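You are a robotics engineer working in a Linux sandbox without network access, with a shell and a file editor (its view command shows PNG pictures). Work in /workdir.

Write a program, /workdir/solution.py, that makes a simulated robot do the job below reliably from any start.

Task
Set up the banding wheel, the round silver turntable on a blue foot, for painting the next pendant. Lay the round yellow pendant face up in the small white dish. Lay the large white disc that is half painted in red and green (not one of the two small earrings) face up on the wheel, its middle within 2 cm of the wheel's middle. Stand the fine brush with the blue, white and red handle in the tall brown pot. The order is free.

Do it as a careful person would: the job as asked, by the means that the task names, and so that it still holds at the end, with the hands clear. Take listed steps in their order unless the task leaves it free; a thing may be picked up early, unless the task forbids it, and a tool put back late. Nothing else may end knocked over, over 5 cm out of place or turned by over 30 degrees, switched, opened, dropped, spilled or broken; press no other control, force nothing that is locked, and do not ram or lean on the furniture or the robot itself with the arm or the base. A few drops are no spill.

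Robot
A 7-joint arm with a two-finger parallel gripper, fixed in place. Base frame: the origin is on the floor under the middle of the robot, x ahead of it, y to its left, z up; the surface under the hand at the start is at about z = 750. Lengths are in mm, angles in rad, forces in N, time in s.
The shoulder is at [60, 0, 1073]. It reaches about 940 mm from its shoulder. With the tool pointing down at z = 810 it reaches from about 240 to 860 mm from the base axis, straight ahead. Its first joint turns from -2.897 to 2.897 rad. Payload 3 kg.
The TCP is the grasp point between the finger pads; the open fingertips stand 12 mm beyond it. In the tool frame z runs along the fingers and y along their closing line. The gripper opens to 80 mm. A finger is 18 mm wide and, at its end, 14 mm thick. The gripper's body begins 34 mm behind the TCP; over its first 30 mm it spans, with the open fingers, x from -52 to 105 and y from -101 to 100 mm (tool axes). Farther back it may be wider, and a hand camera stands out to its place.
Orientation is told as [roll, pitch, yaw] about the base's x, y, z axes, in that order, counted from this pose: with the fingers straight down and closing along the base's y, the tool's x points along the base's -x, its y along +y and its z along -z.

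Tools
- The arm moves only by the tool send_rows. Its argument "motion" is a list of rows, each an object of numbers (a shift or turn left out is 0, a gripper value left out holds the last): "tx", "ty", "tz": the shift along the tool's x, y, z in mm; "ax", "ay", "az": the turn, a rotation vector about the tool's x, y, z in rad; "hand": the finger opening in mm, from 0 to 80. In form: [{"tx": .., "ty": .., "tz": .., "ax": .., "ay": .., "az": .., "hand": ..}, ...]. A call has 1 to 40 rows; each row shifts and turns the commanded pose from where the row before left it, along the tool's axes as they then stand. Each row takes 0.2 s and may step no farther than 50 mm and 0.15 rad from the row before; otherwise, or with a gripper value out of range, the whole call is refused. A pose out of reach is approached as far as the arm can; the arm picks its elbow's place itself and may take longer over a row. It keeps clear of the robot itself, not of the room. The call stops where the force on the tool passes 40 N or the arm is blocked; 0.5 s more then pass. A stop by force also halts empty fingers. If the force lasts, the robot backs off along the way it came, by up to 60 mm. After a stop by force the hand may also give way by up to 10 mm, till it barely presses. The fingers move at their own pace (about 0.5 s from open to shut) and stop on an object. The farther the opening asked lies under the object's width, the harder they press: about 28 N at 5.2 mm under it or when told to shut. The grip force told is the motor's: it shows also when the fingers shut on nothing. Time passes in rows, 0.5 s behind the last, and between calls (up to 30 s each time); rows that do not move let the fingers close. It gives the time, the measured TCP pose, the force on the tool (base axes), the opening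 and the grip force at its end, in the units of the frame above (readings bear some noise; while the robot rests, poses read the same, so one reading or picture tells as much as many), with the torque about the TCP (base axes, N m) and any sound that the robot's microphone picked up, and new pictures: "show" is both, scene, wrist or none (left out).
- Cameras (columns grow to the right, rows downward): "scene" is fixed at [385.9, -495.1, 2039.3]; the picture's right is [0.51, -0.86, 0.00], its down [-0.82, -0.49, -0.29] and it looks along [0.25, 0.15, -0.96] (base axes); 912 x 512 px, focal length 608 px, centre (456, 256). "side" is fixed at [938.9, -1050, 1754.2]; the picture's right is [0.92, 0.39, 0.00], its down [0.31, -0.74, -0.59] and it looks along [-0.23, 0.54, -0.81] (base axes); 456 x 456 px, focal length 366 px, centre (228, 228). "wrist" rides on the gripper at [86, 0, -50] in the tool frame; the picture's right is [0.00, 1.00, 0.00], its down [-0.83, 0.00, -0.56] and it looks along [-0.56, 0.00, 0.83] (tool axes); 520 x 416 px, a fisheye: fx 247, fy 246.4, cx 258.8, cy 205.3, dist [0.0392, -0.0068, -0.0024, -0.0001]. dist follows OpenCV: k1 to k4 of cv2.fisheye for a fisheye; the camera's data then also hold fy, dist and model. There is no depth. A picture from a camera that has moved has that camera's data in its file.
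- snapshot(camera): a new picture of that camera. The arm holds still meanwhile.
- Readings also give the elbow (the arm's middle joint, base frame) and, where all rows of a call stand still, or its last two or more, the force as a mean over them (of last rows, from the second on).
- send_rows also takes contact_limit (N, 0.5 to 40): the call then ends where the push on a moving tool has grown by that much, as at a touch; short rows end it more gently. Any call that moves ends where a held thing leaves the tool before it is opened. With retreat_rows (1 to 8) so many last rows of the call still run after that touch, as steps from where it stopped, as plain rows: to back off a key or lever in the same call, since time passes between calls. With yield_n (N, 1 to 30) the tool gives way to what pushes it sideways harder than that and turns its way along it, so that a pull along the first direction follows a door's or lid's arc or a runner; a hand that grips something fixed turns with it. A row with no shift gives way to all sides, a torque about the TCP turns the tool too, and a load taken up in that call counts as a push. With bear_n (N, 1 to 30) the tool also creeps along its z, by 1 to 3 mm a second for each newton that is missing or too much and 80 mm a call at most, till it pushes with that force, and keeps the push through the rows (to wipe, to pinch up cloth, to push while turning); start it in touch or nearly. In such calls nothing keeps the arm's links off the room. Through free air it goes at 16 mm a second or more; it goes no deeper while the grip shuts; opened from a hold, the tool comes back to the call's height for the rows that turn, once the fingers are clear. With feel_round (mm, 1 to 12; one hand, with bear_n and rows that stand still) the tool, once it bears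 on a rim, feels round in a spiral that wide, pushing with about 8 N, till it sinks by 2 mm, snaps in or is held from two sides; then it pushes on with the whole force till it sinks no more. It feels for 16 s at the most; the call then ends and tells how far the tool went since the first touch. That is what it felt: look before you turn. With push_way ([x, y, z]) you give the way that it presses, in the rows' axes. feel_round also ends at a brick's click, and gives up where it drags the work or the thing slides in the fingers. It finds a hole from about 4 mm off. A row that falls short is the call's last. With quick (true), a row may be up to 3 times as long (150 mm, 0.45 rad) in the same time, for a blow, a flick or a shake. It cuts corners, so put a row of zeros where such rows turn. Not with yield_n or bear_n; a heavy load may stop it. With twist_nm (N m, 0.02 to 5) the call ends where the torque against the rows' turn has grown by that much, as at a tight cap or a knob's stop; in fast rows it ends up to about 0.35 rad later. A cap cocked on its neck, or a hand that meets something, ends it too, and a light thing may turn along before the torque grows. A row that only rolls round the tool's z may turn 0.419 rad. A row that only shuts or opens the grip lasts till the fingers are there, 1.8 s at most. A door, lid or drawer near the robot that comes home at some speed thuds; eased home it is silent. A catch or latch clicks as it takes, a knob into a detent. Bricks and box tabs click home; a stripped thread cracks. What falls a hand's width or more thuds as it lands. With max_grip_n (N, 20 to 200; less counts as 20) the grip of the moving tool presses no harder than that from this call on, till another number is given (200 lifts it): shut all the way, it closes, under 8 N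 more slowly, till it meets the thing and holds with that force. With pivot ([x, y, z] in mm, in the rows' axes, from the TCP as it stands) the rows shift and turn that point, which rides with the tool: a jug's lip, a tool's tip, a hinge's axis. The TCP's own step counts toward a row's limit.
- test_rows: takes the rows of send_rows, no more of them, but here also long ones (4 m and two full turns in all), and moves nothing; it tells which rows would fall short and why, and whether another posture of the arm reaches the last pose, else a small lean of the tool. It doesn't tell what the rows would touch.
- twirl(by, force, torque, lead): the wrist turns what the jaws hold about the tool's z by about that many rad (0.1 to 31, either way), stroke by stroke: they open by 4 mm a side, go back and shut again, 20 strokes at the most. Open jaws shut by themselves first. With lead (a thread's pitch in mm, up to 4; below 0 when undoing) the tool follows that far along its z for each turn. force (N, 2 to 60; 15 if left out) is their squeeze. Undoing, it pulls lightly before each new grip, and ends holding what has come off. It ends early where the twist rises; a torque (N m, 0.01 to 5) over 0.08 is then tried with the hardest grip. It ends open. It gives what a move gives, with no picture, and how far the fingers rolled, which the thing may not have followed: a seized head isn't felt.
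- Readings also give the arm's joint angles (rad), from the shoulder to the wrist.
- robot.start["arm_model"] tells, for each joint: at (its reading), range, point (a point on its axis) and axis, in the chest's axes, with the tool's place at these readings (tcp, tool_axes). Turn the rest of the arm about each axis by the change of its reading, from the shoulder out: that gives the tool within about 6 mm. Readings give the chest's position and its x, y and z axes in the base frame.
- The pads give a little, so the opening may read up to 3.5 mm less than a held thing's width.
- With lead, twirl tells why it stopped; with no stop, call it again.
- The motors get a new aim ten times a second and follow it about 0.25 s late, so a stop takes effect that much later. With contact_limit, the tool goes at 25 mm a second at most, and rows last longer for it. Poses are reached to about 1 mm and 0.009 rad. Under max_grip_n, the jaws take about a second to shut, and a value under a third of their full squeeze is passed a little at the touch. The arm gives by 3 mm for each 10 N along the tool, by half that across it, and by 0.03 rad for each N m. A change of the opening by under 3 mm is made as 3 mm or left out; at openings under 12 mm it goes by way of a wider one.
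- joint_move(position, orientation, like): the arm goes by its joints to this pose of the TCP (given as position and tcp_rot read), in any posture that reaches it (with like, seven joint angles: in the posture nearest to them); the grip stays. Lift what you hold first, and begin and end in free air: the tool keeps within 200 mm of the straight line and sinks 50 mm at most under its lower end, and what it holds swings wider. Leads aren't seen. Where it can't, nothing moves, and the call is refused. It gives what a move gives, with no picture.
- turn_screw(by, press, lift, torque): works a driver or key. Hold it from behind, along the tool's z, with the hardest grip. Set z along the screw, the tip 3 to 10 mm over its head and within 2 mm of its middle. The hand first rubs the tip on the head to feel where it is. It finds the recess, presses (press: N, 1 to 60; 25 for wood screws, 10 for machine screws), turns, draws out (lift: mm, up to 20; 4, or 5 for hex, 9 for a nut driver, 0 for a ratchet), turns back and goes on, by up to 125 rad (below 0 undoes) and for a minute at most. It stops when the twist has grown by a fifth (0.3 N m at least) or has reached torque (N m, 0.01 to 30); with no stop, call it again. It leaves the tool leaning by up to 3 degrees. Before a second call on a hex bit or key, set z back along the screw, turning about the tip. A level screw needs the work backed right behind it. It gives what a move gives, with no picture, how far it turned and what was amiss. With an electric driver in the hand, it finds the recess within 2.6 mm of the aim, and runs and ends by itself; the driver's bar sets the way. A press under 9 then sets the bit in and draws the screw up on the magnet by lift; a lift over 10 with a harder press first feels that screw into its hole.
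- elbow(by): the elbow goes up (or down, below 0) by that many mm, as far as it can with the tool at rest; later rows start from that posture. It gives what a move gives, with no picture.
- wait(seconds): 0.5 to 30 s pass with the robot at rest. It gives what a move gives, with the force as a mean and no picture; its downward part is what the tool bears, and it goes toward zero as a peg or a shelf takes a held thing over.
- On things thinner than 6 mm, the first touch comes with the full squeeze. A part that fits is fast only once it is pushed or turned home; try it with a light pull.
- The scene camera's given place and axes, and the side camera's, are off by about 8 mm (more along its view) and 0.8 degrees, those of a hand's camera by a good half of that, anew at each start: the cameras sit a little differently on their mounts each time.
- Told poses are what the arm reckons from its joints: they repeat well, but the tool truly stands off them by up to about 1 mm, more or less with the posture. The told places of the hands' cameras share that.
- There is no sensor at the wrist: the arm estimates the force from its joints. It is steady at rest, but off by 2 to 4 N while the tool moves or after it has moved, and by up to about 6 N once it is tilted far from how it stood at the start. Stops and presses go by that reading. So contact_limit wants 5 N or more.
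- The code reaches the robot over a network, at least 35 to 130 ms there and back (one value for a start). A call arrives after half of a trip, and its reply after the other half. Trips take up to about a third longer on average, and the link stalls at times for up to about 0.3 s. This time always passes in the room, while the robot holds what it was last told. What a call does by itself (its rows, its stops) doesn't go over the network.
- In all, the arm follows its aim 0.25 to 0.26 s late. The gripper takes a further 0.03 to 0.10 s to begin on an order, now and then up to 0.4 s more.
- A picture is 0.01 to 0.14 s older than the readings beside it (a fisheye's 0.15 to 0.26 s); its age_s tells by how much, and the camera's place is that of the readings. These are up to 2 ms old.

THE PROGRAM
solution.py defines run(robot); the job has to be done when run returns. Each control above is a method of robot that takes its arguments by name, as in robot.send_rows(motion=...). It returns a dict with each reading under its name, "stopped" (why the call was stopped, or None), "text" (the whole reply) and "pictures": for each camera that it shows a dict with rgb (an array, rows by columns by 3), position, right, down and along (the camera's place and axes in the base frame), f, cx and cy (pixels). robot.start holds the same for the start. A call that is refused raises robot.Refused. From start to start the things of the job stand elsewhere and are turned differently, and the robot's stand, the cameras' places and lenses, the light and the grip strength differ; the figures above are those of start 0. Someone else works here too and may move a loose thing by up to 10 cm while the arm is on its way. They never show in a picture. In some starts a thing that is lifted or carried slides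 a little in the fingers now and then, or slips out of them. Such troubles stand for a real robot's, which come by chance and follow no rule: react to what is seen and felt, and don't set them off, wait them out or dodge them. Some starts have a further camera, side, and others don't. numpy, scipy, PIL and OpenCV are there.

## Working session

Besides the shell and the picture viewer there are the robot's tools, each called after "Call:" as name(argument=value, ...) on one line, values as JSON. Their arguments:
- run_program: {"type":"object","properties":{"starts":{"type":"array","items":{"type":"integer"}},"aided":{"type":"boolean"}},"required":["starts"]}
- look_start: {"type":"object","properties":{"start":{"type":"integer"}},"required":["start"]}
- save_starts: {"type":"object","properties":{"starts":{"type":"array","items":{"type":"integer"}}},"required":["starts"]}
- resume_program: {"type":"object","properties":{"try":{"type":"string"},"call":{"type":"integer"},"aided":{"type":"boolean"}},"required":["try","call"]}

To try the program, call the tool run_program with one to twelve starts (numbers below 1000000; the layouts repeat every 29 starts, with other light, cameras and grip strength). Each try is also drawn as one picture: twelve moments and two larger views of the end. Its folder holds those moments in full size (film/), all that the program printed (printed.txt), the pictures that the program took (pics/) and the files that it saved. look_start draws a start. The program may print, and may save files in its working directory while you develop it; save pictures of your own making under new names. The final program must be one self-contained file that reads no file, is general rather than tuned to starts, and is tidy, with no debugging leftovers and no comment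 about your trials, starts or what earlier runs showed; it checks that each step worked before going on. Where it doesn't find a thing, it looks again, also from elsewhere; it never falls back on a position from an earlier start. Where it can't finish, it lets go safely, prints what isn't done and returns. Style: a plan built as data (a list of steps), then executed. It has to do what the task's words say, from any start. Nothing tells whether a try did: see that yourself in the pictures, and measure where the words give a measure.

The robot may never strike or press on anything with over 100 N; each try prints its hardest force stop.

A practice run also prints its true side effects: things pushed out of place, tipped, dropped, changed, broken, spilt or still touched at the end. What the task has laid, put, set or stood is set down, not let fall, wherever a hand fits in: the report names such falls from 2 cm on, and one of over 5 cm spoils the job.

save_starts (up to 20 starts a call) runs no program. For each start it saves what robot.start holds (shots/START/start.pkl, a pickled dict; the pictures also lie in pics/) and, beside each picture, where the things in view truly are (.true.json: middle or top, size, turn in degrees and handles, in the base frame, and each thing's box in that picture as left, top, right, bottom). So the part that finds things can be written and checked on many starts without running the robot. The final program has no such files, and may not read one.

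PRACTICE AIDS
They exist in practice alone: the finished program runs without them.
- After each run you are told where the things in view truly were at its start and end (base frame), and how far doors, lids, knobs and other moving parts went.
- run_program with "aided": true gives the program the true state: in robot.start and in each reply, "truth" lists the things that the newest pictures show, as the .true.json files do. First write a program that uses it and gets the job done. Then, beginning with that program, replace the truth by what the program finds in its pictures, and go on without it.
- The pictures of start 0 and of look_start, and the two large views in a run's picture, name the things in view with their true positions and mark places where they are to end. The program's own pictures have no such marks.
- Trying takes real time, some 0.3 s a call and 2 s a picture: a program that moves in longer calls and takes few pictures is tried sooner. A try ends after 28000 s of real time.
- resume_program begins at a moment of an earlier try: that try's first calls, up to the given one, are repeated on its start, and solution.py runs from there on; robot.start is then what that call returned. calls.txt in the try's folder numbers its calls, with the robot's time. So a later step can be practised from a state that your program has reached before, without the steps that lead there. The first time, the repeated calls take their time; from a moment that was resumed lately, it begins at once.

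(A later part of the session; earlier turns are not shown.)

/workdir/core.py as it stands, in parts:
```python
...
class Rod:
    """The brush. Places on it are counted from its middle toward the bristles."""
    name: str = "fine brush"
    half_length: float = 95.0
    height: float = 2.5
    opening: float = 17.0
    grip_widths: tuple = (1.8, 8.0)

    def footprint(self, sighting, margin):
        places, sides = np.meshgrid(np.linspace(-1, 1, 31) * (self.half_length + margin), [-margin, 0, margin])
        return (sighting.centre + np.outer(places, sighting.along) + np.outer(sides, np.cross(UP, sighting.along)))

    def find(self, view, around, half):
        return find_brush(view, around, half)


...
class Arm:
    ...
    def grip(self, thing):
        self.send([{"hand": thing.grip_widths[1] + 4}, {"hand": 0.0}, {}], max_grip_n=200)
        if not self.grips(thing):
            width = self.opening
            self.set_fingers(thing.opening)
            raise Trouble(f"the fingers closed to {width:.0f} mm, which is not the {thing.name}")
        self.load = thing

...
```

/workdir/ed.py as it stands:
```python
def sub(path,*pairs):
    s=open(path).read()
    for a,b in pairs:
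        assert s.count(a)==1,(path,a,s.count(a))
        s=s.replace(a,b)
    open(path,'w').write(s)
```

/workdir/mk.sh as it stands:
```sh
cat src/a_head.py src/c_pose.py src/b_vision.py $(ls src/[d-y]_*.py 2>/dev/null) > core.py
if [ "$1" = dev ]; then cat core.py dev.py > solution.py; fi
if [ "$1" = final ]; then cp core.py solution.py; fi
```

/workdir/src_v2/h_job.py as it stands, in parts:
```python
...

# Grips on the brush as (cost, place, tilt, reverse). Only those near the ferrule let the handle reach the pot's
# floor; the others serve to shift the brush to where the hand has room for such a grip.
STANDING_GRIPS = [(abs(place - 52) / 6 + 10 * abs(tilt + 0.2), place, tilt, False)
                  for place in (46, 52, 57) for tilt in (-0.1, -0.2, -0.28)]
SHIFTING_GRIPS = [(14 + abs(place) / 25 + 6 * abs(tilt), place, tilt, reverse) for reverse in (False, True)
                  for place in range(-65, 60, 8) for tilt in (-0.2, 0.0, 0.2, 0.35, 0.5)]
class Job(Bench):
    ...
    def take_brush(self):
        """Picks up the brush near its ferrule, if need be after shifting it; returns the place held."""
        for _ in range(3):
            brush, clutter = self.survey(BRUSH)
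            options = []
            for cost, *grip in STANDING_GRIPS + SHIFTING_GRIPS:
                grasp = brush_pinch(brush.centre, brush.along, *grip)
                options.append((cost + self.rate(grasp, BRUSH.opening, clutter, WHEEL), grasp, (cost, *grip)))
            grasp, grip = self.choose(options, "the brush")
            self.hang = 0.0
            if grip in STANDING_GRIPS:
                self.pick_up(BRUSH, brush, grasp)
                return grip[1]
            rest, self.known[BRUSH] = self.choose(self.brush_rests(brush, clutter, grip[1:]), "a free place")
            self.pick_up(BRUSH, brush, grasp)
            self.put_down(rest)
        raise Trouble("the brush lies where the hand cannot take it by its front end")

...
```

```bash
cd /workdir && cat src/g_bench.py
```

```text
# ----------------------------------------------------------------------------------- looking and getting about

WHEEL_TOP, DISH_TOP, POT_TOP = TABLE + WHEEL.height, TABLE + DISH.height, TABLE + POT.height
BRUSH_TOP = TABLE + FLOOR + 2 * BRUSH.half_length
HOLDERS = (WHEEL, DISH, POT)
CARRYING_LEVEL = TABLE + 45    # over the paint jars, and low enough for a pendant to take no harm if it slips
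# The two bends of each way that a load may take, as (share of the straight way, shift to its left).
BENDS = np.array([[(first, one), (second, other)] for first, second in ((0.05, 0.5), (0.2, 0.8), (0.5, 0.95))
                  for one, other in product(range(-240, 241, 30), repeat=2) if one * other >= 0])


class Whereabouts(dict):
    """The latest sighting of each thing."""

    def __missing__(self, thing):
        raise Missing(f"the {thing.name} has not been found")


class Bench:
    """What is known of the things on the table, and the ways to look for them and to move above them."""

    def __init__(self, robot):
        self.robot, self.arm = robot, Arm(robot)
        self.home = self.arm.pose
        self.overviews = {name: View(picture) for name, picture in robot.start["pictures"].items() if name != "wrist"}
        self.mount_error = np.zeros(6)
        self.view = None
        self.chart = Chart()
        self.known = Whereabouts()
        self.skyline = POT_TOP
        self.hang = 0.0          # how far the held brush can swing down
        self.held_edge = None    # the held pendant's edge, in the tool's frame
        self.failed_grasps = []
        self.fallen = set()

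    def clear_height(self, pose):
        """The height at which the hand, turned like this, passes over everything, even if the brush swings down."""
        depth = -(np.vstack([HAND_BODY, fingers(80)]) @ pose.axes[2]).min()
        return self.skyline + 20 + max(depth, self.hang if self.arm.load is BRUSH else 0.0)

    def carrying_height(self, pose):
        """The least height at which the hand and its pendant clear what stands under them at this pose."""
        points = pose.to_base(np.vstack([HAND_BODY, fingers(self.arm.opening), self.held_edge]))
        floor = np.full(len(points), CARRYING_LEVEL)
        for holder in filter(self.known.__contains__, HOLDERS):
            centre = self.known[holder].centre
            top = self.skyline if holder is POT else centre[2]
            near = np.linalg.norm((points - centre)[:, :2], axis=1) < holder.radius + 15 + (top - centre[2]) / 2
            floor[near] = np.maximum(floor[near], top + 10)
        return pose.point[2] + (floor - points[:, 2]).max()

    def route(self, begin, end):
        """The way to carry a load that keeps best to bare table: its cost, and the shares and shifts of its bends."""
        left = heading(angle_of(end - begin) + np.pi / 2)
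        shifts = BENDS[..., 1:] * left
        corners = np.insert(begin + BENDS[..., :1] * (end - begin) + shifts, [0, 2], [begin, end], axis=1)
        track = np.linspace(corners[:, :-1], corners[:, 1:], 10)
        reach = np.linalg.norm((track - SHOULDER)[..., :2], axis=-1)
        risk = 6 * self.chart.at(track) + np.maximum(360 - reach, 0) + np.maximum(reach - 700, 0) / 10
        for holder in HOLDERS:
            if holder in self.known and apart(begin, self.known[holder].centre) > holder.radius:
                gap = np.linalg.norm((track - self.known[holder].centre)[..., :2], axis=-1) - holder.radius
                risk += np.maximum(max(55, holder.height + 10) - gap, 0) / 8
        costs = (np.linalg.norm(np.diff(corners, axis=1), axis=-1) / 100 * (1 + risk.mean(0))).sum(1)
        best = np.argmin(costs + 0.3 * shifts.any(-1).sum(1))
        return costs[best], zip(BENDS[best, :, 0], shifts[best])

    def detour(self, begin, end):
        if not self.arm.load or apart(begin.point, end.point) < 150:
            return []
        _, bends = self.route(begin.point, end.point)
        return [begin.toward(end, share).shifted(shift) for share, shift in bends]

    def way_across(self, begin, end):
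        """The goals that lead from begin to end; far out, the hand comes in to turn."""
        if max(map(stretch, begin.poses_to(end))) > max(695, stretch(begin), stretch(end)) + 1:
            inner = begin.drawn_in(570), end.drawn_in(570)
            return [inner[0], *self.detour(*inner), inner[1], end]
        return [*self.detour(begin, end), end]

    def way_to(self, goal):
        """Up, and across to the goal or to where it is safe above it."""
        here = self.arm.pose
        height = max(map(self.clear_height, here.poses_to(goal)))
        begin, end = (pose.raised_to(max(height, pose.point[2])) for pose in (here, goal))
        return ([begin] if here.point[2] < height - 3 else []) + self.way_across(begin, end)

    def carry(self, goal):
        """Takes the held pendant to the goal or to just above it, as low as the things on the way allow."""
        here = self.arm.pose
        path = self.arm.free_path(*self.way_across(here, goal))
        needs = np.array([self.carrying_height(pose) for pose in path])
        needs[[0, -1]] = np.maximum(needs[[0, -1]], [here.point[2], goal.point[2]])
        counts = np.arange(len(path))
        heights = (needs - 10 * np.abs(counts - counts[:, None])).max(1)
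        lifted, *path = (pose.raised_to(height) for pose, height in zip(path, heights))
        self.arm.follow(self.arm.free_path(lifted) + path)

    def travel(self, goal):
        if isinstance(self.arm.load, Round):
            self.carry(goal)
        elif not (way := self.way_to(goal))[-1].is_near(self.arm.pose):
            self.arm.move(*way)

    def straighten(self):
        if self.arm.is_twisted and not self.arm.load:
            self.travel(self.home)
            self.arm.untwist()

    def look(self):
        """Takes a picture from the wrist, and keeps track of the wheel, the dish and the pot if they are near."""
        self.view = View(self.arm.picture(), self.arm.pose, self.arm.opening, self.mount_error, self.arm.load)
        if not self.arm.load:
            self.chart.add(self.view)
        for holder in HOLDERS:
            if holder in self.known and apart(self.view.origin, self.known[holder].centre) < 250:
                self.spot(self.view, holder, self.known[holder].centre)
        return self.view

    def look_at(self, place, turn=0.0):
        """Looks down on a place from a little nearer the robot, with the hand turned by so much."""
        way = bearing(place)
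        height = max(895, place[2] + 100, self.clear_height(Pose(place, way)))
        reach = apart(place, SHOULDER) - 0.4 * (height - place[2] - 90)
        self.travel(Pose(at_height(SHOULDER + heading(way) * np.clip(reach, 330, 750), height), way + turn))
        return self.look()

    def ground(self, point):
        """The level on which a thing with this middle can lie flat: the wheel, the dish's rim or the table."""
        for holder, hollow in ((WHEEL, 0), (DISH, 26)):
            if holder in self.known and hollow <= apart(point, self.known[holder].centre) < holder.radius:
                return TABLE + holder.height
        return TABLE

    def find_lying(self, view, thing, around, half):
        levels = (TABLE, WHEEL_TOP, DISH_TOP) if thing in self.fallen else (TABLE, WHEEL_TOP)
        return [sighting for level in levels
                for sighting in thing.find(view, at_height(around, level + thing.height), half)
                if self.ground(sighting.centre) == level]

    def find_fallen(self, view, thing, around, half):
        """Sightings of a pendant that has come to lie face down, or to lean on something."""
        backs, leaning = self.find_lying(view, thing.back, around, half), find_leaning(view, thing, around, half)
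        return [*(replace(each, face_up=False) for each in backs if each.quality > 0.8),
                *(each for each in leaning if np.linalg.norm(each.tip) > 0.1)]

    def spot(self, view, thing, around, half=130):
        """Finds the thing near a place in a wrist view and notes where it is; None if it is not there."""
        if thing in HOLDERS:
            found = thing.find(view, at_height(around, TABLE + thing.height), half)
        else:
            found = self.find_lying(view, thing, around, half)
        if thing in self.fallen and not any(sighting.quality > 0.9 for sighting in found):
            found += self.find_fallen(view, thing, around, half)
        if found:
            self.known[thing] = best_of(found)
        return best_of(found)

    def hints(self, thing):
        """Places where the fixed cameras seem to show the thing."""
        for looks in [thing, thing.back] if thing in self.fallen else [thing]:
            for view in self.overviews.values():
                found = looks.find(view, at_height(SHOULDER + [450, 0, 0], TABLE + thing.height), 750)
                yield from [each.centre for each in found if 300 < apart(each.centre, SHOULDER) < 900][:2]

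    def places_to_look(self, thing):
        """Where it was last; where the fixed cameras show it, with the arm here and there; then everywhere."""
        if thing in self.known:
            yield self.known[thing].centre
        else:
            yield from self.hints(thing)
        for arm_aside in (False, True):
            if arm_aside:
                self.travel(self.home)
            self.overviews = {name: View(self.robot.snapshot(camera=name)["pictures"][name]) for name in self.overviews}
            yield from self.hints(thing)
        for reach, angles in ((640, np.linspace(-1.0, 1.2, 7)), (420, np.linspace(1.2, -1.0, 5))):
            yield from (at_height(SHOULDER + reach * heading(angle), TABLE + 100) for angle in angles)

    def views_of(self, thing):
        """Locates the thing, and gives that view of it and then, as they are asked for, two from other sides."""
        centre = self.locate(thing).centre
        yield self.view
        yield from (self.look_at(centre, turn) for turn in (-1.3, 1.4))

    def locate(self, thing):
        """Searches for the thing till the wrist camera has seen it from close above."""
        if not self.arm.load:
            self.arm.set_fingers(80)
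        for place in self.places_to_look(thing):
            self.straighten()
            sighting = self.spot(self.look_at(place), thing, place, 240)
            if sighting and apart(sighting.centre, place) > 70:
                sighting = self.spot(self.look_at(sighting.centre), thing, sighting.centre)
            if sighting:
                return sighting
        raise Missing(f"the {thing.name} is nowhere to be seen")

    def survey(self, thing):
        """Looks at a lying thing from three sides; returns where it is and what stands around it."""
        views, sightings = [], []
        for view in self.views_of(thing):
            views.append(view)
            sightings += filter(None, [self.spot(view, thing, self.known[thing].centre)])
            if sightings and sightings[0].centre[2] > WHEEL_TOP:
                return sightings[0], None
        best = best_of(sightings)
        if best and np.any(best.tip):
            best = fit_leaning(views, thing, best.centre)
            sightings = [best]
        if not best or np.ptp([each.centre for each in sightings], axis=0).max() > 9:
            raise Trouble(f"the {thing.name} has moved")
        mean = self.known[thing] = replace(best, centre=np.mean([each.centre for each in sightings], 0))
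        return mean, Clutter(views, thing.footprint(mean, 5))

    def room_for(self, points, but=None):
        """The least distance from these points to the wheel, the dish and the pot."""
        room = np.inf
        for holder in HOLDERS:
            if holder in self.known and holder is not but:
                centre = self.known[holder].centre
                aside = np.linalg.norm(points[:, :2] - centre[:2], axis=1) - holder.radius
                room = min(room, np.hypot(np.maximum(aside, 0), np.maximum(points[:, 2] - centre[2], 0)).min())
        return room

    def rate(self, pose, opening, clutter=None, touching=None):
        """The cost of a pose for being far out or close to other things; infinite if it cannot be taken."""
        if stretch(pose) > 719:
            return np.inf
        body, tips = pose.to_base(HAND_BODY), pose.to_base(fingers(opening + 4))
        room = min(self.room_for(np.vstack([body, wrist_housing(pose)])), self.room_for(tips, but=touching),
                   body[:, 2].min() - TABLE)
        if room < 1:
            return np.inf
        strains = [(stretch(pose) - 675) / 12, (stretch(pose) - 706) / 2, (30 - room) / 6, 5 * (5 - room)]
        cost = (np.maximum(strains, 0) ** 2).sum()
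        cost += 15 * sum(apart(pose.point, failed.point) < 20 and abs(np.sin(pose.yaw - failed.yaw)) < 0.4
                         for failed in self.failed_grasps)
        for points, weight in ((tips, 1.5), (body - 4 * UP, 0.3)):
            low = points[points[:, 2] < TABLE + 42]
            if clutter and len(low):
                cost += weight * clutter.at(np.maximum(low, [-np.inf, -np.inf, TABLE + 2])).sum()
        return cost

    def choose(self, options, what):
        """The cheapest of the (cost, pose, ...) options that the arm can get to."""
        for option in sorted((option for option in options if option[0] < np.inf), key=lambda o: o[0])[:25]:
            if self.arm.can_follow(*self.way_to(option[1]), option[1]):
                return option[1:]
        raise Trouble(f"the hand cannot get at {what}")
```

```bash
cd /workdir && cat src/h_job.py; cat dev.py exp14.py ed.py
```

```text
# ------------------------------------------------------------------------------------------------ the job

IN_DISH, ON_WHEEL = 14.0, 12.0    # how far from its holder's middle a pendant may lie


def yaws_at(point):
    """The yaws that the wrist allows above this point, each with a small cost for being near its limits."""
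    return [(0.3 * (turn - 0.6) ** 2, bearing(point) + turn) for turn in np.arange(-1.8, 3.4, 0.15)]


def pinch(point, ground, yaw, tilt):
    """The pose at which the fingertips touch the ground on both sides of a point."""
    nip = Pose(np.zeros(3), yaw, tilt).to_base(NIP - [6 * np.sign(tilt), 0, 0])
    return Pose(at_height(point - nip, ground + 0.5 + 12 * np.cos(tilt) + 9 * abs(np.sin(tilt))), yaw, tilt)


def holding(point, yaw, tilt):
    """The pose at which the fingertips hold a thin thing at this point."""
    return Pose(point - Pose(np.zeros(3), yaw, tilt).to_base(NIP), yaw, tilt)


def brush_pinch(brush, place, tilt, reverse=False, skew=0.0):
    """The pinch at a place on the lying brush, with the camera toward the bristles unless reversed."""
    point = brush.centre + place * brush.along
    yaw = wrap(angle_of(brush.along if reverse else -brush.along) + skew, bearing(point) - 2.35)
    return pinch(point, point[2] - BRUSH.height, yaw, tilt)


# Grips on the brush as (cost, place, tilt, reverse, skew). Only those near the ferrule let the handle reach the
# pot's floor; the others serve to shift the brush to where the hand has room for such a grip.
STANDING_GRIPS = [(abs(place - 52) / 6 + 10 * abs(tilt + 0.2), place, tilt, False, 0.0)
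                  for place in (46, 52, 57) for tilt in (-0.1, -0.2, -0.28)]
SHIFTING_GRIPS = [(14 + (place / 40) ** 2 + 6 * abs(tilt) + 200 * abs(skew), place, tilt, reverse, skew)
                  for place in range(-73, 80, 8) for tilt in (-0.2, 0.0, 0.2, 0.35, 0.43, 0.5, 0.62)
                  for reverse in (False, True) for skew in (0.0, -0.25, 0.25)]


class Job(Bench):
    """The steps of the job and their checks."""

    def __init__(self, robot):
        super().__init__(robot)
        self.measured = False
        self.taken_from = None
        self.level_tilt = 0.0    # the hand's tilt at which the held pendant lies level
        self.brush_fell_at_pot = False

    def measure_wheel(self):
        """Finds the wheel, and from three views of its edge how the wrist camera truly sits."""
        centre = self.locate(WHEEL).centre
        views = [self.view, self.look_at(centre + 45 * UP, -1.3), self.look_at(centre - 15 * UP, 1.4)]
        sightings = [self.spot(view, WHEEL, centre) for view in views]
        if None in sightings:
            raise Trouble("the wheel's edge does not show")
        mount_error, centre, misfit = fit_mount(views, [sighting.edge for sighting in sightings], centre)
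        self.measured = misfit < 1.0
        if self.measured:
            self.mount_error, self.known[WHEEL] = mount_error, Sighting(centre, 1.0)

    def pick_up(self, thing, sighting, grasp):
        """Goes down on the thing, sees that it is still there, and grips it."""
        self.travel(grasp)
        self.arm.set_fingers(thing.opening)
        seen_here_before = any(apart(failed.point, grasp.point) < 30 for failed in self.failed_grasps)
        self.failed_grasps.append(grasp)
        if self.arm.lower(grasp.shifted(35 * UP)) > 4:
            raise Trouble(f"the hand met something above the {thing.name}")
        now = self.spot(self.look(), thing, sighting.centre)
        if not (apart(now.centre, sighting.centre) < 9 if now else seen_here_before):
            raise Trouble(f"the {thing.name} does not show where it was")
        if self.arm.lower(grasp, beyond=4) > 2:
            raise Trouble(f"the hand met something beside the {thing.name}")
        self.arm.grip(thing)
        self.taken_from, self.failed_grasps = grasp, []

    def put_down(self, pose):
        self.travel(pose)
        self.set_down(pose)

    def set_down(self, pose):
        """Lowers the load onto the bare surface at this pose and lets go."""
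        self.arm.lower(pose, beyond=4)
        self.let_go(self.arm.load.opening)

    def let_go(self, opening):
        self.arm.set_fingers(opening)
        self.travel(self.arm.pose)

    def take_flat(self, thing, sighting, clutter):
        """Picks up a pendant by its edge.

        On the wheel the fingers close along a spoke, so that it does not turn; on a leaning pendant they close
        about along its level diameter.
        """
        under = WHEEL if sighting.centre[2] > WHEEL_TOP else None
        spoke = sighting.centre - self.known[WHEEL].centre if under else np.zeros(3)
        options = []
        for cost, yaw in yaws_at(sighting.centre):
            slope = abs(heading(yaw) @ sighting.tip)
            ground = max(self.ground(sighting.centre), sighting.centre[2] - thing.height - thing.radius * slope - 3)
            cost += abs(heading(yaw) @ spoke) / 4 + (slope / 0.09) ** 2
            for tilt in (0.0, -0.15, -0.27, 0.15, 0.3, 0.4, 0.48, 0.54, 0.6, 0.68):
                grasp = pinch(sighting.centre, ground, yaw, tilt)
                level_tilt = tilt - heading(yaw + np.pi / 2) @ sighting.tip
                awkward = max(0.0, -0.27 - level_tilt, 0.0 if sighting.face_up else tilt)
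                options.append((cost + 6 * (abs(tilt) + abs(level_tilt)) + 40 * awkward
                                + self.rate(grasp, thing.opening, clutter, under), grasp, level_tilt))
        grasp, self.level_tilt = self.choose(options, f"the {thing.name}")
        edge = sighting.centre + thing.radius * Rotation.from_rotvec(sighting.tip).apply(AROUND)
        self.held_edge = grasp.to_tool(edge - thing.height * UP)
        self.pick_up(thing, sighting, grasp)

    def push_into_dish(self, pendant):
        """Pushes a pendant that has come to rest on the dish's rim inward with the shut fingers."""
        centre = self.known[DISH].centre
        outward = heading(angle_of(pendant.centre - centre))
        options = []
        for (cost, yaw), tilt in product(yaws_at(centre), (0.0, 0.3)):
            stroke = [pinch(point + (PENDANT.radius + room) * outward, DISH_TOP + 1, yaw, tilt)
                      for point, room in ((pendant.centre, 20), (centre, 10))]
            cost += 6 * tilt + 10 * abs(np.sin(2 * (yaw - angle_of(outward))))
            options.append((cost + sum(self.rate(pose, 0, None, DISH) for pose in stroke), *stroke))
        first, last = self.choose(options, "the dish's rim")
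        self.travel(first)
        self.arm.set_fingers(0)
        if self.arm.lower(first) < 3:
            self.arm.send(rows_along(self.arm.path([last], 4.0)), contact_limit=8)

    def layings(self, holder, opening, leans):
        """Options for the pose that sets the held pendant on the holder's middle."""
        centre = self.known[holder].centre
        for (cost, yaw), lean in product(yaws_at(centre), leans):
            pose = pinch(centre, centre[2], yaw, self.level_tilt + lean)
            yield cost + abs(yaw - self.arm.pose.yaw) + 20 * abs(lean) + self.rate(pose, opening, None, holder), pose

    def lay_flat(self, thing, holder, spread, leans):
        """Sets the held pendant down on the middle of the holder, leaning it by one of leans if need be."""
        opening = 2 * thing.radius + spread
        for _ in range(5):
            centre = self.known[holder].centre
            pose, = self.choose(self.layings(holder, opening, leans), f"the {holder.name}")
            self.travel(pose)
            if (rim_is_there(self.look(), holder, centre) and -8 < self.arm.lower(pose, beyond=9) < 10
                    and rim_is_there(self.look(), holder, centre)):
                self.let_go(opening)
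                self.known[thing] = Sighting(centre, 0.0)
                return
            self.locate(holder)
        raise Trouble(f"the {thing.name} could not be set down on the {holder.name}")

    def turn_over(self, thing):
        """Draws the held pendant, front edge dipped, over the wheel's rim, which swivels it between the pads."""
        centre, rim = self.known[WHEEL].centre, WHEEL.radius
        marks = ((rim + thing.radius + 8, 12, 0.7), (rim + 0.75 * thing.radius, 12, 0.7), (rim, 19, 0.7),
                 (rim - 30, 19, 0.7), (0, 14, 0.0))
        options = []
        for cost, yaw in yaws_at(centre):
            way = [holding(centre - short * heading(yaw) + above * UP, yaw, tilt) for short, above, tilt in marks]
            options.append((cost + sum(self.rate(pose, thing.opening, None, WHEEL) for pose in way), *way))
        first, *sweep = self.choose(options, "the wheel's rim")
        self.travel(first)
        strokes = (self.arm.send(rows_along(self.arm.path([pose], 4.0, 0.06)), contact_limit=15, max_grip_n=20)
                   for pose in sweep)
        if self.arm.lower(first) > 3 or not all(strokes):
            raise Trouble(f"the {thing.name} caught on the wheel")
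        self.set_down(pinch(centre, WHEEL_TOP, first.yaw, 0.0))
        self.known[thing] = Sighting(centre, 0.0)

    def survey_face_up(self, thing):
        """Surveys a pendant; one that fell on its face or stands on edge is first turned over onto the wheel."""
        for _ in range(3):
            sighting, clutter = self.survey(thing)
            if sighting.face_up and np.linalg.norm(sighting.tip) < 0.65:
                return sighting, clutter
            self.take_flat(thing, sighting, clutter)
            self.turn_over(thing)
        raise Trouble(f"the {thing.name} still lies face down")

    def lay_pendant(self):
        pendant, clutter = self.survey_face_up(PENDANT)
        off_middle = apart(pendant.centre, self.known[DISH].centre)
        if off_middle > DISH.radius:
            self.take_flat(PENDANT, pendant, clutter)
            self.lay_flat(PENDANT, DISH, spread=6, leans=(0.0, -0.15, 0.15, -0.3, 0.3))
        elif off_middle > IN_DISH:
            self.push_into_dish(pendant)

    def lay_disc(self):
        if PENDANT in self.known and self.ground(self.known[PENDANT].centre) == WHEEL_TOP:
            raise Trouble("the wheel is not free")
        disc, clutter = self.survey_face_up(DISC)
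        if apart(disc.centre, self.known[WHEEL].centre) > ON_WHEEL:
            self.take_flat(DISC, disc, clutter)
            self.lay_flat(DISC, WHEEL, spread=12, leans=(0.0,))

    def lies_on(self, thing, holder, within):
        """Whether the thing shows its painted face in the middle of the holder."""
        for view in self.views_of(holder):
            centre = self.known[holder].centre
            sighting = self.spot(view, thing, centre)
            if sighting:
                return sighting.face_up and apart(sighting.centre, centre) < within
        return False

    def take_brush(self):
        """Picks up the brush near its ferrule, if need be after shifting it; returns the place held."""
        for _ in range(3):
            brush, clutter = self.survey(BRUSH)
            options = []
            for cost, *grip in STANDING_GRIPS + SHIFTING_GRIPS:
                grasp = brush_pinch(brush, *grip)
                options.append((cost + self.rate(grasp, BRUSH.opening, clutter, WHEEL), grasp, (cost, *grip)))
            grasp, grip = self.choose(options, "the brush")
            self.hang = 0.0
            if grip in STANDING_GRIPS:
                self.pick_up(BRUSH, brush, grasp)
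                return grip[1]
            rest, self.known[BRUSH] = self.choose(self.brush_rests(brush, clutter, grip[1:4]), "a free place")
            self.pick_up(BRUSH, brush, grasp)
            self.put_down(rest)
        raise Trouble("the brush lies where the hand cannot take it by its front end")

    def brush_rests(self, brush, clutter, grip):
        """Options for laying the brush, held by this grip, on bare table nearby with room for a standing grip."""
        rests = [Sighting(centre, 0.0, along=heading(bearing(centre) + np.pi + turn))
                 for centre in level_grid(at_height(brush.centre, TABLE + BRUSH.height), 160, 20).reshape(-1, 3)
                 for turn in np.linspace(-1.5, 1.5, 7)]
        taken = clutter.at(np.array([BRUSH.footprint(rest, 14) for rest in rests])).sum(1)
        costs = 2 * taken + [apart(rest.centre, brush.centre) / 40 for rest in rests]
        for index in np.argsort(costs)[:400]:
            rest = rests[index]
            if self.room_for(BRUSH.footprint(rest, 14)) > 15:
                pose, regrasp = (brush_pinch(rest, *each) for each in (grip, (52, -0.2)))
                yield (costs[index] + sum(self.rate(each, BRUSH.opening + 6, clutter) for each in (pose, regrasp)),
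                       pose, rest)

    def insertions(self, pot, held):
        """Options for the pose at which the handle's end stands on the pot's floor and the brush leans a little."""
        for _, yaw in yaws_at(pot):
            for lean in (0.15, 0.25, 0.35, 0.0, -0.15, -0.3):
                pose = Pose(np.zeros(3), yaw, np.pi / 2 - lean - held.droop)
                foot = at_height(pot, TABLE + FLOOR) + heading(yaw) * POT.height * np.tan(lean) / 2
                pose = pose.shifted(foot - pose.to_base(held.end))
                turn = yaw - bearing(pot)
                cost = 12 * abs(lean - 0.15) + 4 * pose.tilt * min(abs(turn + 1.6), abs(turn - 2.3) + 0.3)
                if -0.05 < pose.tilt < 1.3:
                    yield cost + self.rate(pose, 30), pose

    def stand_brush(self):
        """Turns the brush upright short of the pot, looks at both, and stands it on the pot's floor."""
        if self.brush_fell_at_pot:
            self.brush_fell_at_pot, self.skyline = False, BRUSH_TOP
            if self.brush_stands():
                return
            self.skyline = POT_TOP
        held = HeldBrush(self.take_brush(), -self.taken_from.tilt)
        self.hang, aimed = BRUSH.half_length + held.place + NIP[2], False
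        for _ in range(8):
            centre, end = self.known[POT].centre, held.end
            pose, = self.choose(self.insertions(centre, held), "the pot")
            above = pose.shifted(centre + 30 * UP - pose.to_base(end))
            if not aimed:
                self.travel(above.shifted(120 * heading(pose.yaw)).drawn_in(max(570, apart(centre, SHOULDER) - 130)))
                held.watch(self.look())
                aimed = self.spot(self.view, POT, centre) or self.locate(POT)
                continue
            self.travel(above)
            held.watch(self.look())
            if np.linalg.norm(held.end - end) > 15:
                continue
            aimed = (pot_is_there(self.view, centre) and self.arm.lower(pose, beyond=9) < 25
                     and pot_is_there(self.look(), centre))
            if aimed:
                self.arm.set_fingers(30)
                self.skyline = BRUSH_TOP
                self.arm.move(self.arm.pose.shifted(-80 * pose.axes[:, 2]))
                return
        raise Trouble("the brush could not be stood in the pot")

    def brush_stands(self):
        """Whether the brush shows in the pot from two sides; a brush lying behind it can deceive one view."""
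        proofs = (view for view in self.views_of(POT) if brush_stands_in(view, self.known[POT].centre))
        return len(list(islice(proofs, 2))) == 2

    def note_fall(self, thing):
        self.known[thing] = Sighting(at_height(self.arm.pose.point, TABLE), 0.0)
        if thing is BRUSH:
            self.brush_fell_at_pot = POT in self.known and apart(self.arm.pose.point, self.known[POT].centre) < 160
        else:
            self.fallen.add(thing)

    def back_off(self, goal=None):
        """Lays any load back where it came from, and lifts the hand clear or takes it to the goal."""
        try:
            if self.arm.load:
                self.put_down(self.taken_from)
            self.travel(goal or self.arm.pose)
        except (Trouble, self.robot.Refused) as trouble:
            print(f"While backing off: {trouble}")
            if isinstance(trouble, Slip):
                self.note_fall(trouble.thing)

    def carry_out(self, step):
        """Does the step till its check holds or patience runs out; tells whether it holds."""
        patience = 12
        while patience > 0:
            patience -= 1
            try:
                step.do(self)
                if step.holds(self):
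                    return True
                print(f"Again ({step.what}): the check failed")
            except (Trouble, self.robot.Refused) as trouble:
                print(f"Again ({step.what}): {trouble}")
                if isinstance(trouble, Missing):
                    patience -= 4
                if isinstance(trouble, Slip):
                    self.note_fall(trouble.thing)
                self.back_off()
        return False

    def still_holds(self, step):
        try:
            return step.holds(self)
        except (Trouble, self.robot.Refused):
            self.back_off()
            return False


@dataclass(frozen=True)
class Step:
    what: str
    do: Callable
    holds: Callable


PLAN = [
    Step("measure the wheel", Job.measure_wheel, lambda job: job.measured),
    Step("find the dish", lambda job: job.locate(DISH), lambda job: DISH in job.known),
    Step("find the pot", lambda job: job.locate(POT), lambda job: POT in job.known),
    Step("lay the yellow pendant in the dish", Job.lay_pendant, lambda job: job.lies_on(PENDANT, DISH, IN_DISH)),
    Step("lay the half-painted disc on the wheel", Job.lay_disc, lambda job: job.lies_on(DISC, WHEEL, ON_WHEEL)),
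    Step("stand the fine brush in the pot", Job.stand_brush, Job.brush_stands),
]


def run(robot):
    job = Job(robot)
    done = [job.carry_out(step) for step in PLAN]
    done = [worked and (job.still_holds(step) or job.carry_out(step)) for step, worked in zip(PLAN, done)]
    job.back_off(job.home)
    for step, worked in zip(PLAN, done):
        if not worked:
            print(f"Not done: {step.what}")


# ===== development logging
import pickle as _pk, time as _tm
_LOG=[]; _OUT=[]
def _log(*a): _OUT.append(' '.join(str(x) for x in a))
def _truth(arm):
    return {x['name']:x for x in (arm.reading.get('truth') or []) if isinstance(x,dict)}
_send=Arm.send
def _send2(self,rows,**o):
    try: return _send(self,rows,**o)
    finally:
        r=self.reading;p=self.pose;self.n=getattr(self,'n',0)+1
        if 'show' not in o: _log('  t',r['t'],len(rows),'guard' if 'contact_limit' in o else '',np.round(p.point,1),np.round(np.degrees([p.yaw-bearing(p.point),p.tilt])),'w',r['width'],r['gripper_force'],'F',r['ft_force'],(r['stopped'] or '')[:60].replace('the force on the tool changed by as much','touch'),r.get('sound',''),'q3',r['joint angles'][2])
Arm.send=_send2
_look=Bench.look
def _look2(self):
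    v=_look(self); _LOG.append(dict(picture=dict(v.picture,rgb=cv2.imencode('.png',v.picture['rgb'])[1]),tool=(v.tool.point,v.tool.yaw,v.tool.tilt,v.tool.roll),opening=v.opening,mount=self.mount_error,load=v.load and v.load.name,truth=_truth(self.arm),t=self.arm.reading['t']))
    _log('LOOK',len(_LOG)-1); return v
Bench.look=_look2
_spot=Bench.spot
def _spot2(self,view,thing,around,half=130):
    s=_spot(self,view,thing,around,half)
    if thing not in HOLDERS or half!=130 or (s and self.arm.load): _log(' spot',thing.name,s and (np.round(s.centre,1),round(float(s.quality),2),'' if s.face_up else 'BACK',np.round(s.tip,2) if np.any(s.tip) else ''))
    return s
Bench.spot=_spot2
_choose=Bench.choose
def _choose2(self,options,what):
    options=list(options); r=_choose(self,options,what); c=[o[0] for o in options if o[1] is r[0]][0]
    _log('CHOOSE',what,'cost',round(c,1),'rank',sum(o[0]<c for o in options),np.round(r[0].point),np.round(np.degrees([r[0].yaw-bearing(r[0].point),r[0].tilt])),'stretch',round(stretch(r[0])),r[1] if len(r)>1 and isinstance(r[1],tuple) else ''); return r
Bench.choose=_choose2
def _wrapf(n):
    f=globals()[n]
    def g(*a):
        r=f(*a); _log(' '+n,np.round(float(r),3) if not isinstance(r,tuple) else [np.round(x,3) for x in r]); return r
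    globals()[n]=g
for _n in ('rim_is_there','pot_is_there','brush_stands_in','fit_mount'): _wrapf(_n)
_watch=HeldBrush.watch
def _watch2(self,view):
    _watch(self,view); _log(' droop',round(float(self.droop),2))
HeldBrush.watch=_watch2
_print=print
def print(*a): _print(*a); _log('PRINT',*a)
_run=run
def run(robot):
    try: _run(robot)
    finally:
        open('log.txt','w').write('\n'.join(_OUT)); _pk.dump(_LOG,open('views.pkl','wb'))

_init=Job.__init__
def _init2(self,robot):
    _init(self,robot)
    self.known[POT]=Sighting(np.array([751.,233,845]),1); self.known[DISH]=Sighting(np.array([612.,486,776]),1); self.known[WHEEL]=Sighting(np.array([403.,629,804]),1)
    self.known[BRUSH]=Sighting(np.array([888.,153,752.5]),1); self.overviews={'scene':None}
Job.__init__=_init2
del PLAN[:5]
def sub(path,*pairs):
    s=open(path).read()
    for a,b in pairs:
        assert s.count(a)==1,(path,a,s.count(a))
        s=s.replace(a,b)
    open(path,'w').write(s)
```

```bash
cd /workdir && python3 - <<'E'
from ed import sub
sub('src/h_job.py',
("def brush_pinch(brush, place, tilt, reverse=False, skew=0.0):","def brush_pinch(brush, place, tilt, reverse=False):"),
("-brush.along) + skew, bearing","-brush.along), bearing"),
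("""# Grips on the brush as (cost, place, tilt, reverse, skew). Only those near the ferrule let the handle reach the
# pot's floor; the others serve to shift the brush to where the hand has room for such a grip.""",
"""# Grips on the brush as (cost, place, tilt, reverse). Only those near the ferrule let the handle reach the pot's
# floor; the others serve to shift the brush to where the hand has room for such a grip."""),
("place, tilt, False, 0.0)","place, tilt, False)"),
("6 * abs(tilt) + 200 * abs(skew), place, tilt, reverse, skew)","6 * abs(tilt), place, tilt, reverse)"),
("for reverse in (False, True) for skew in (0.0, -0.25, 0.25)]","for reverse in (False, True)]"),
("grip[1:4]","grip[1:]"))
sub('src/d_brush.py',("(1.8, 8.0)","(1.0, 8.0)"))
E
sh mk.sh && cat core.py exp14.py dev.py > solution.py && python3 -c "import solution"
```

```text
(no output)
```

Call:
resume_program(try="runs/059_start160", call=75, aided=true)

```text
start 160: the program ran to its end; ended at 306 s after 58 calls; force stops 0; side effects: none; picture: runs/062_start160/film.png
truly, at the start (base frame, mm): yellow pendant middle [416.0, 615.0, 805.0], turned 76.0 degrees; mixing dish middle [612.0, 486.0, 763.0], turned -164.0 degrees; half-painted pendant middle [619.0, 256.0, 751.0], turned -74.0 degrees; banding wheel top top [403.0, 629.0, 804.0], turned -45.0 degrees; fine paint brush middle [888.0, 153.0, 753.0], turned 162.0 degrees; brush pot middle [751.0, 233.0, 797.0], turned -36.0 degrees; bangle stand middle [1410.0, 231.0, 865.0], turned -74.0 degrees; flat paint brush middle [509.0, 417.0, 754.0], turned -53.0 degrees
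truly, at the end (base frame, mm): yellow pendant middle [612.0, 486.0, 755.0], turned 75.0 degrees; mixing dish middle [612.0, 485.0, 763.0], turned -164.0 degrees; half-painted pendant middle [404.0, 630.0, 805.0], turned -68.0 degrees; banding wheel top top [403.0, 629.0, 804.0], turned -44.0 degrees; fine paint brush middle [749.0, 255.0, 834.0], turned 95.0 degrees; brush pot middle [751.0, 233.0, 797.0], turned -36.0 degrees; bangle stand middle [1410.0, 231.0, 865.0], turned -74.0 degrees; green paint jar middle [875.0, 211.0, 768.0], turned -53.0 degrees; green paint jar lid middle [884.0, 181.0, 755.0], turned -45.0 degrees; red and white earring middle [1005.0, 193.0, 751.0], turned 167.0 degrees; blue paint jar lid middle [1025.0, 71.0, 785.0], turned -35.0 degrees; blue paint jar middle [1025.0, 71.0, 768.0], turned -35.0 degrees; white paint jar lid middle [896.0, 408.0, 785.0], turned -53.0 degrees; daisy pendant middle [1018.0, 304.0, 751.0], turned -70.0 degrees; red and green earring middle [1071.0, 185.0, 751.0], turned -25.0 degrees; white paint jar middle [896.0, 408.0, 768.0], turned -53.0 degrees
```

```bash
cd /workdir && sh mk.sh dev && python3 -c "import solution" && cp -r src src_v3
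```

```text
(no output)
```

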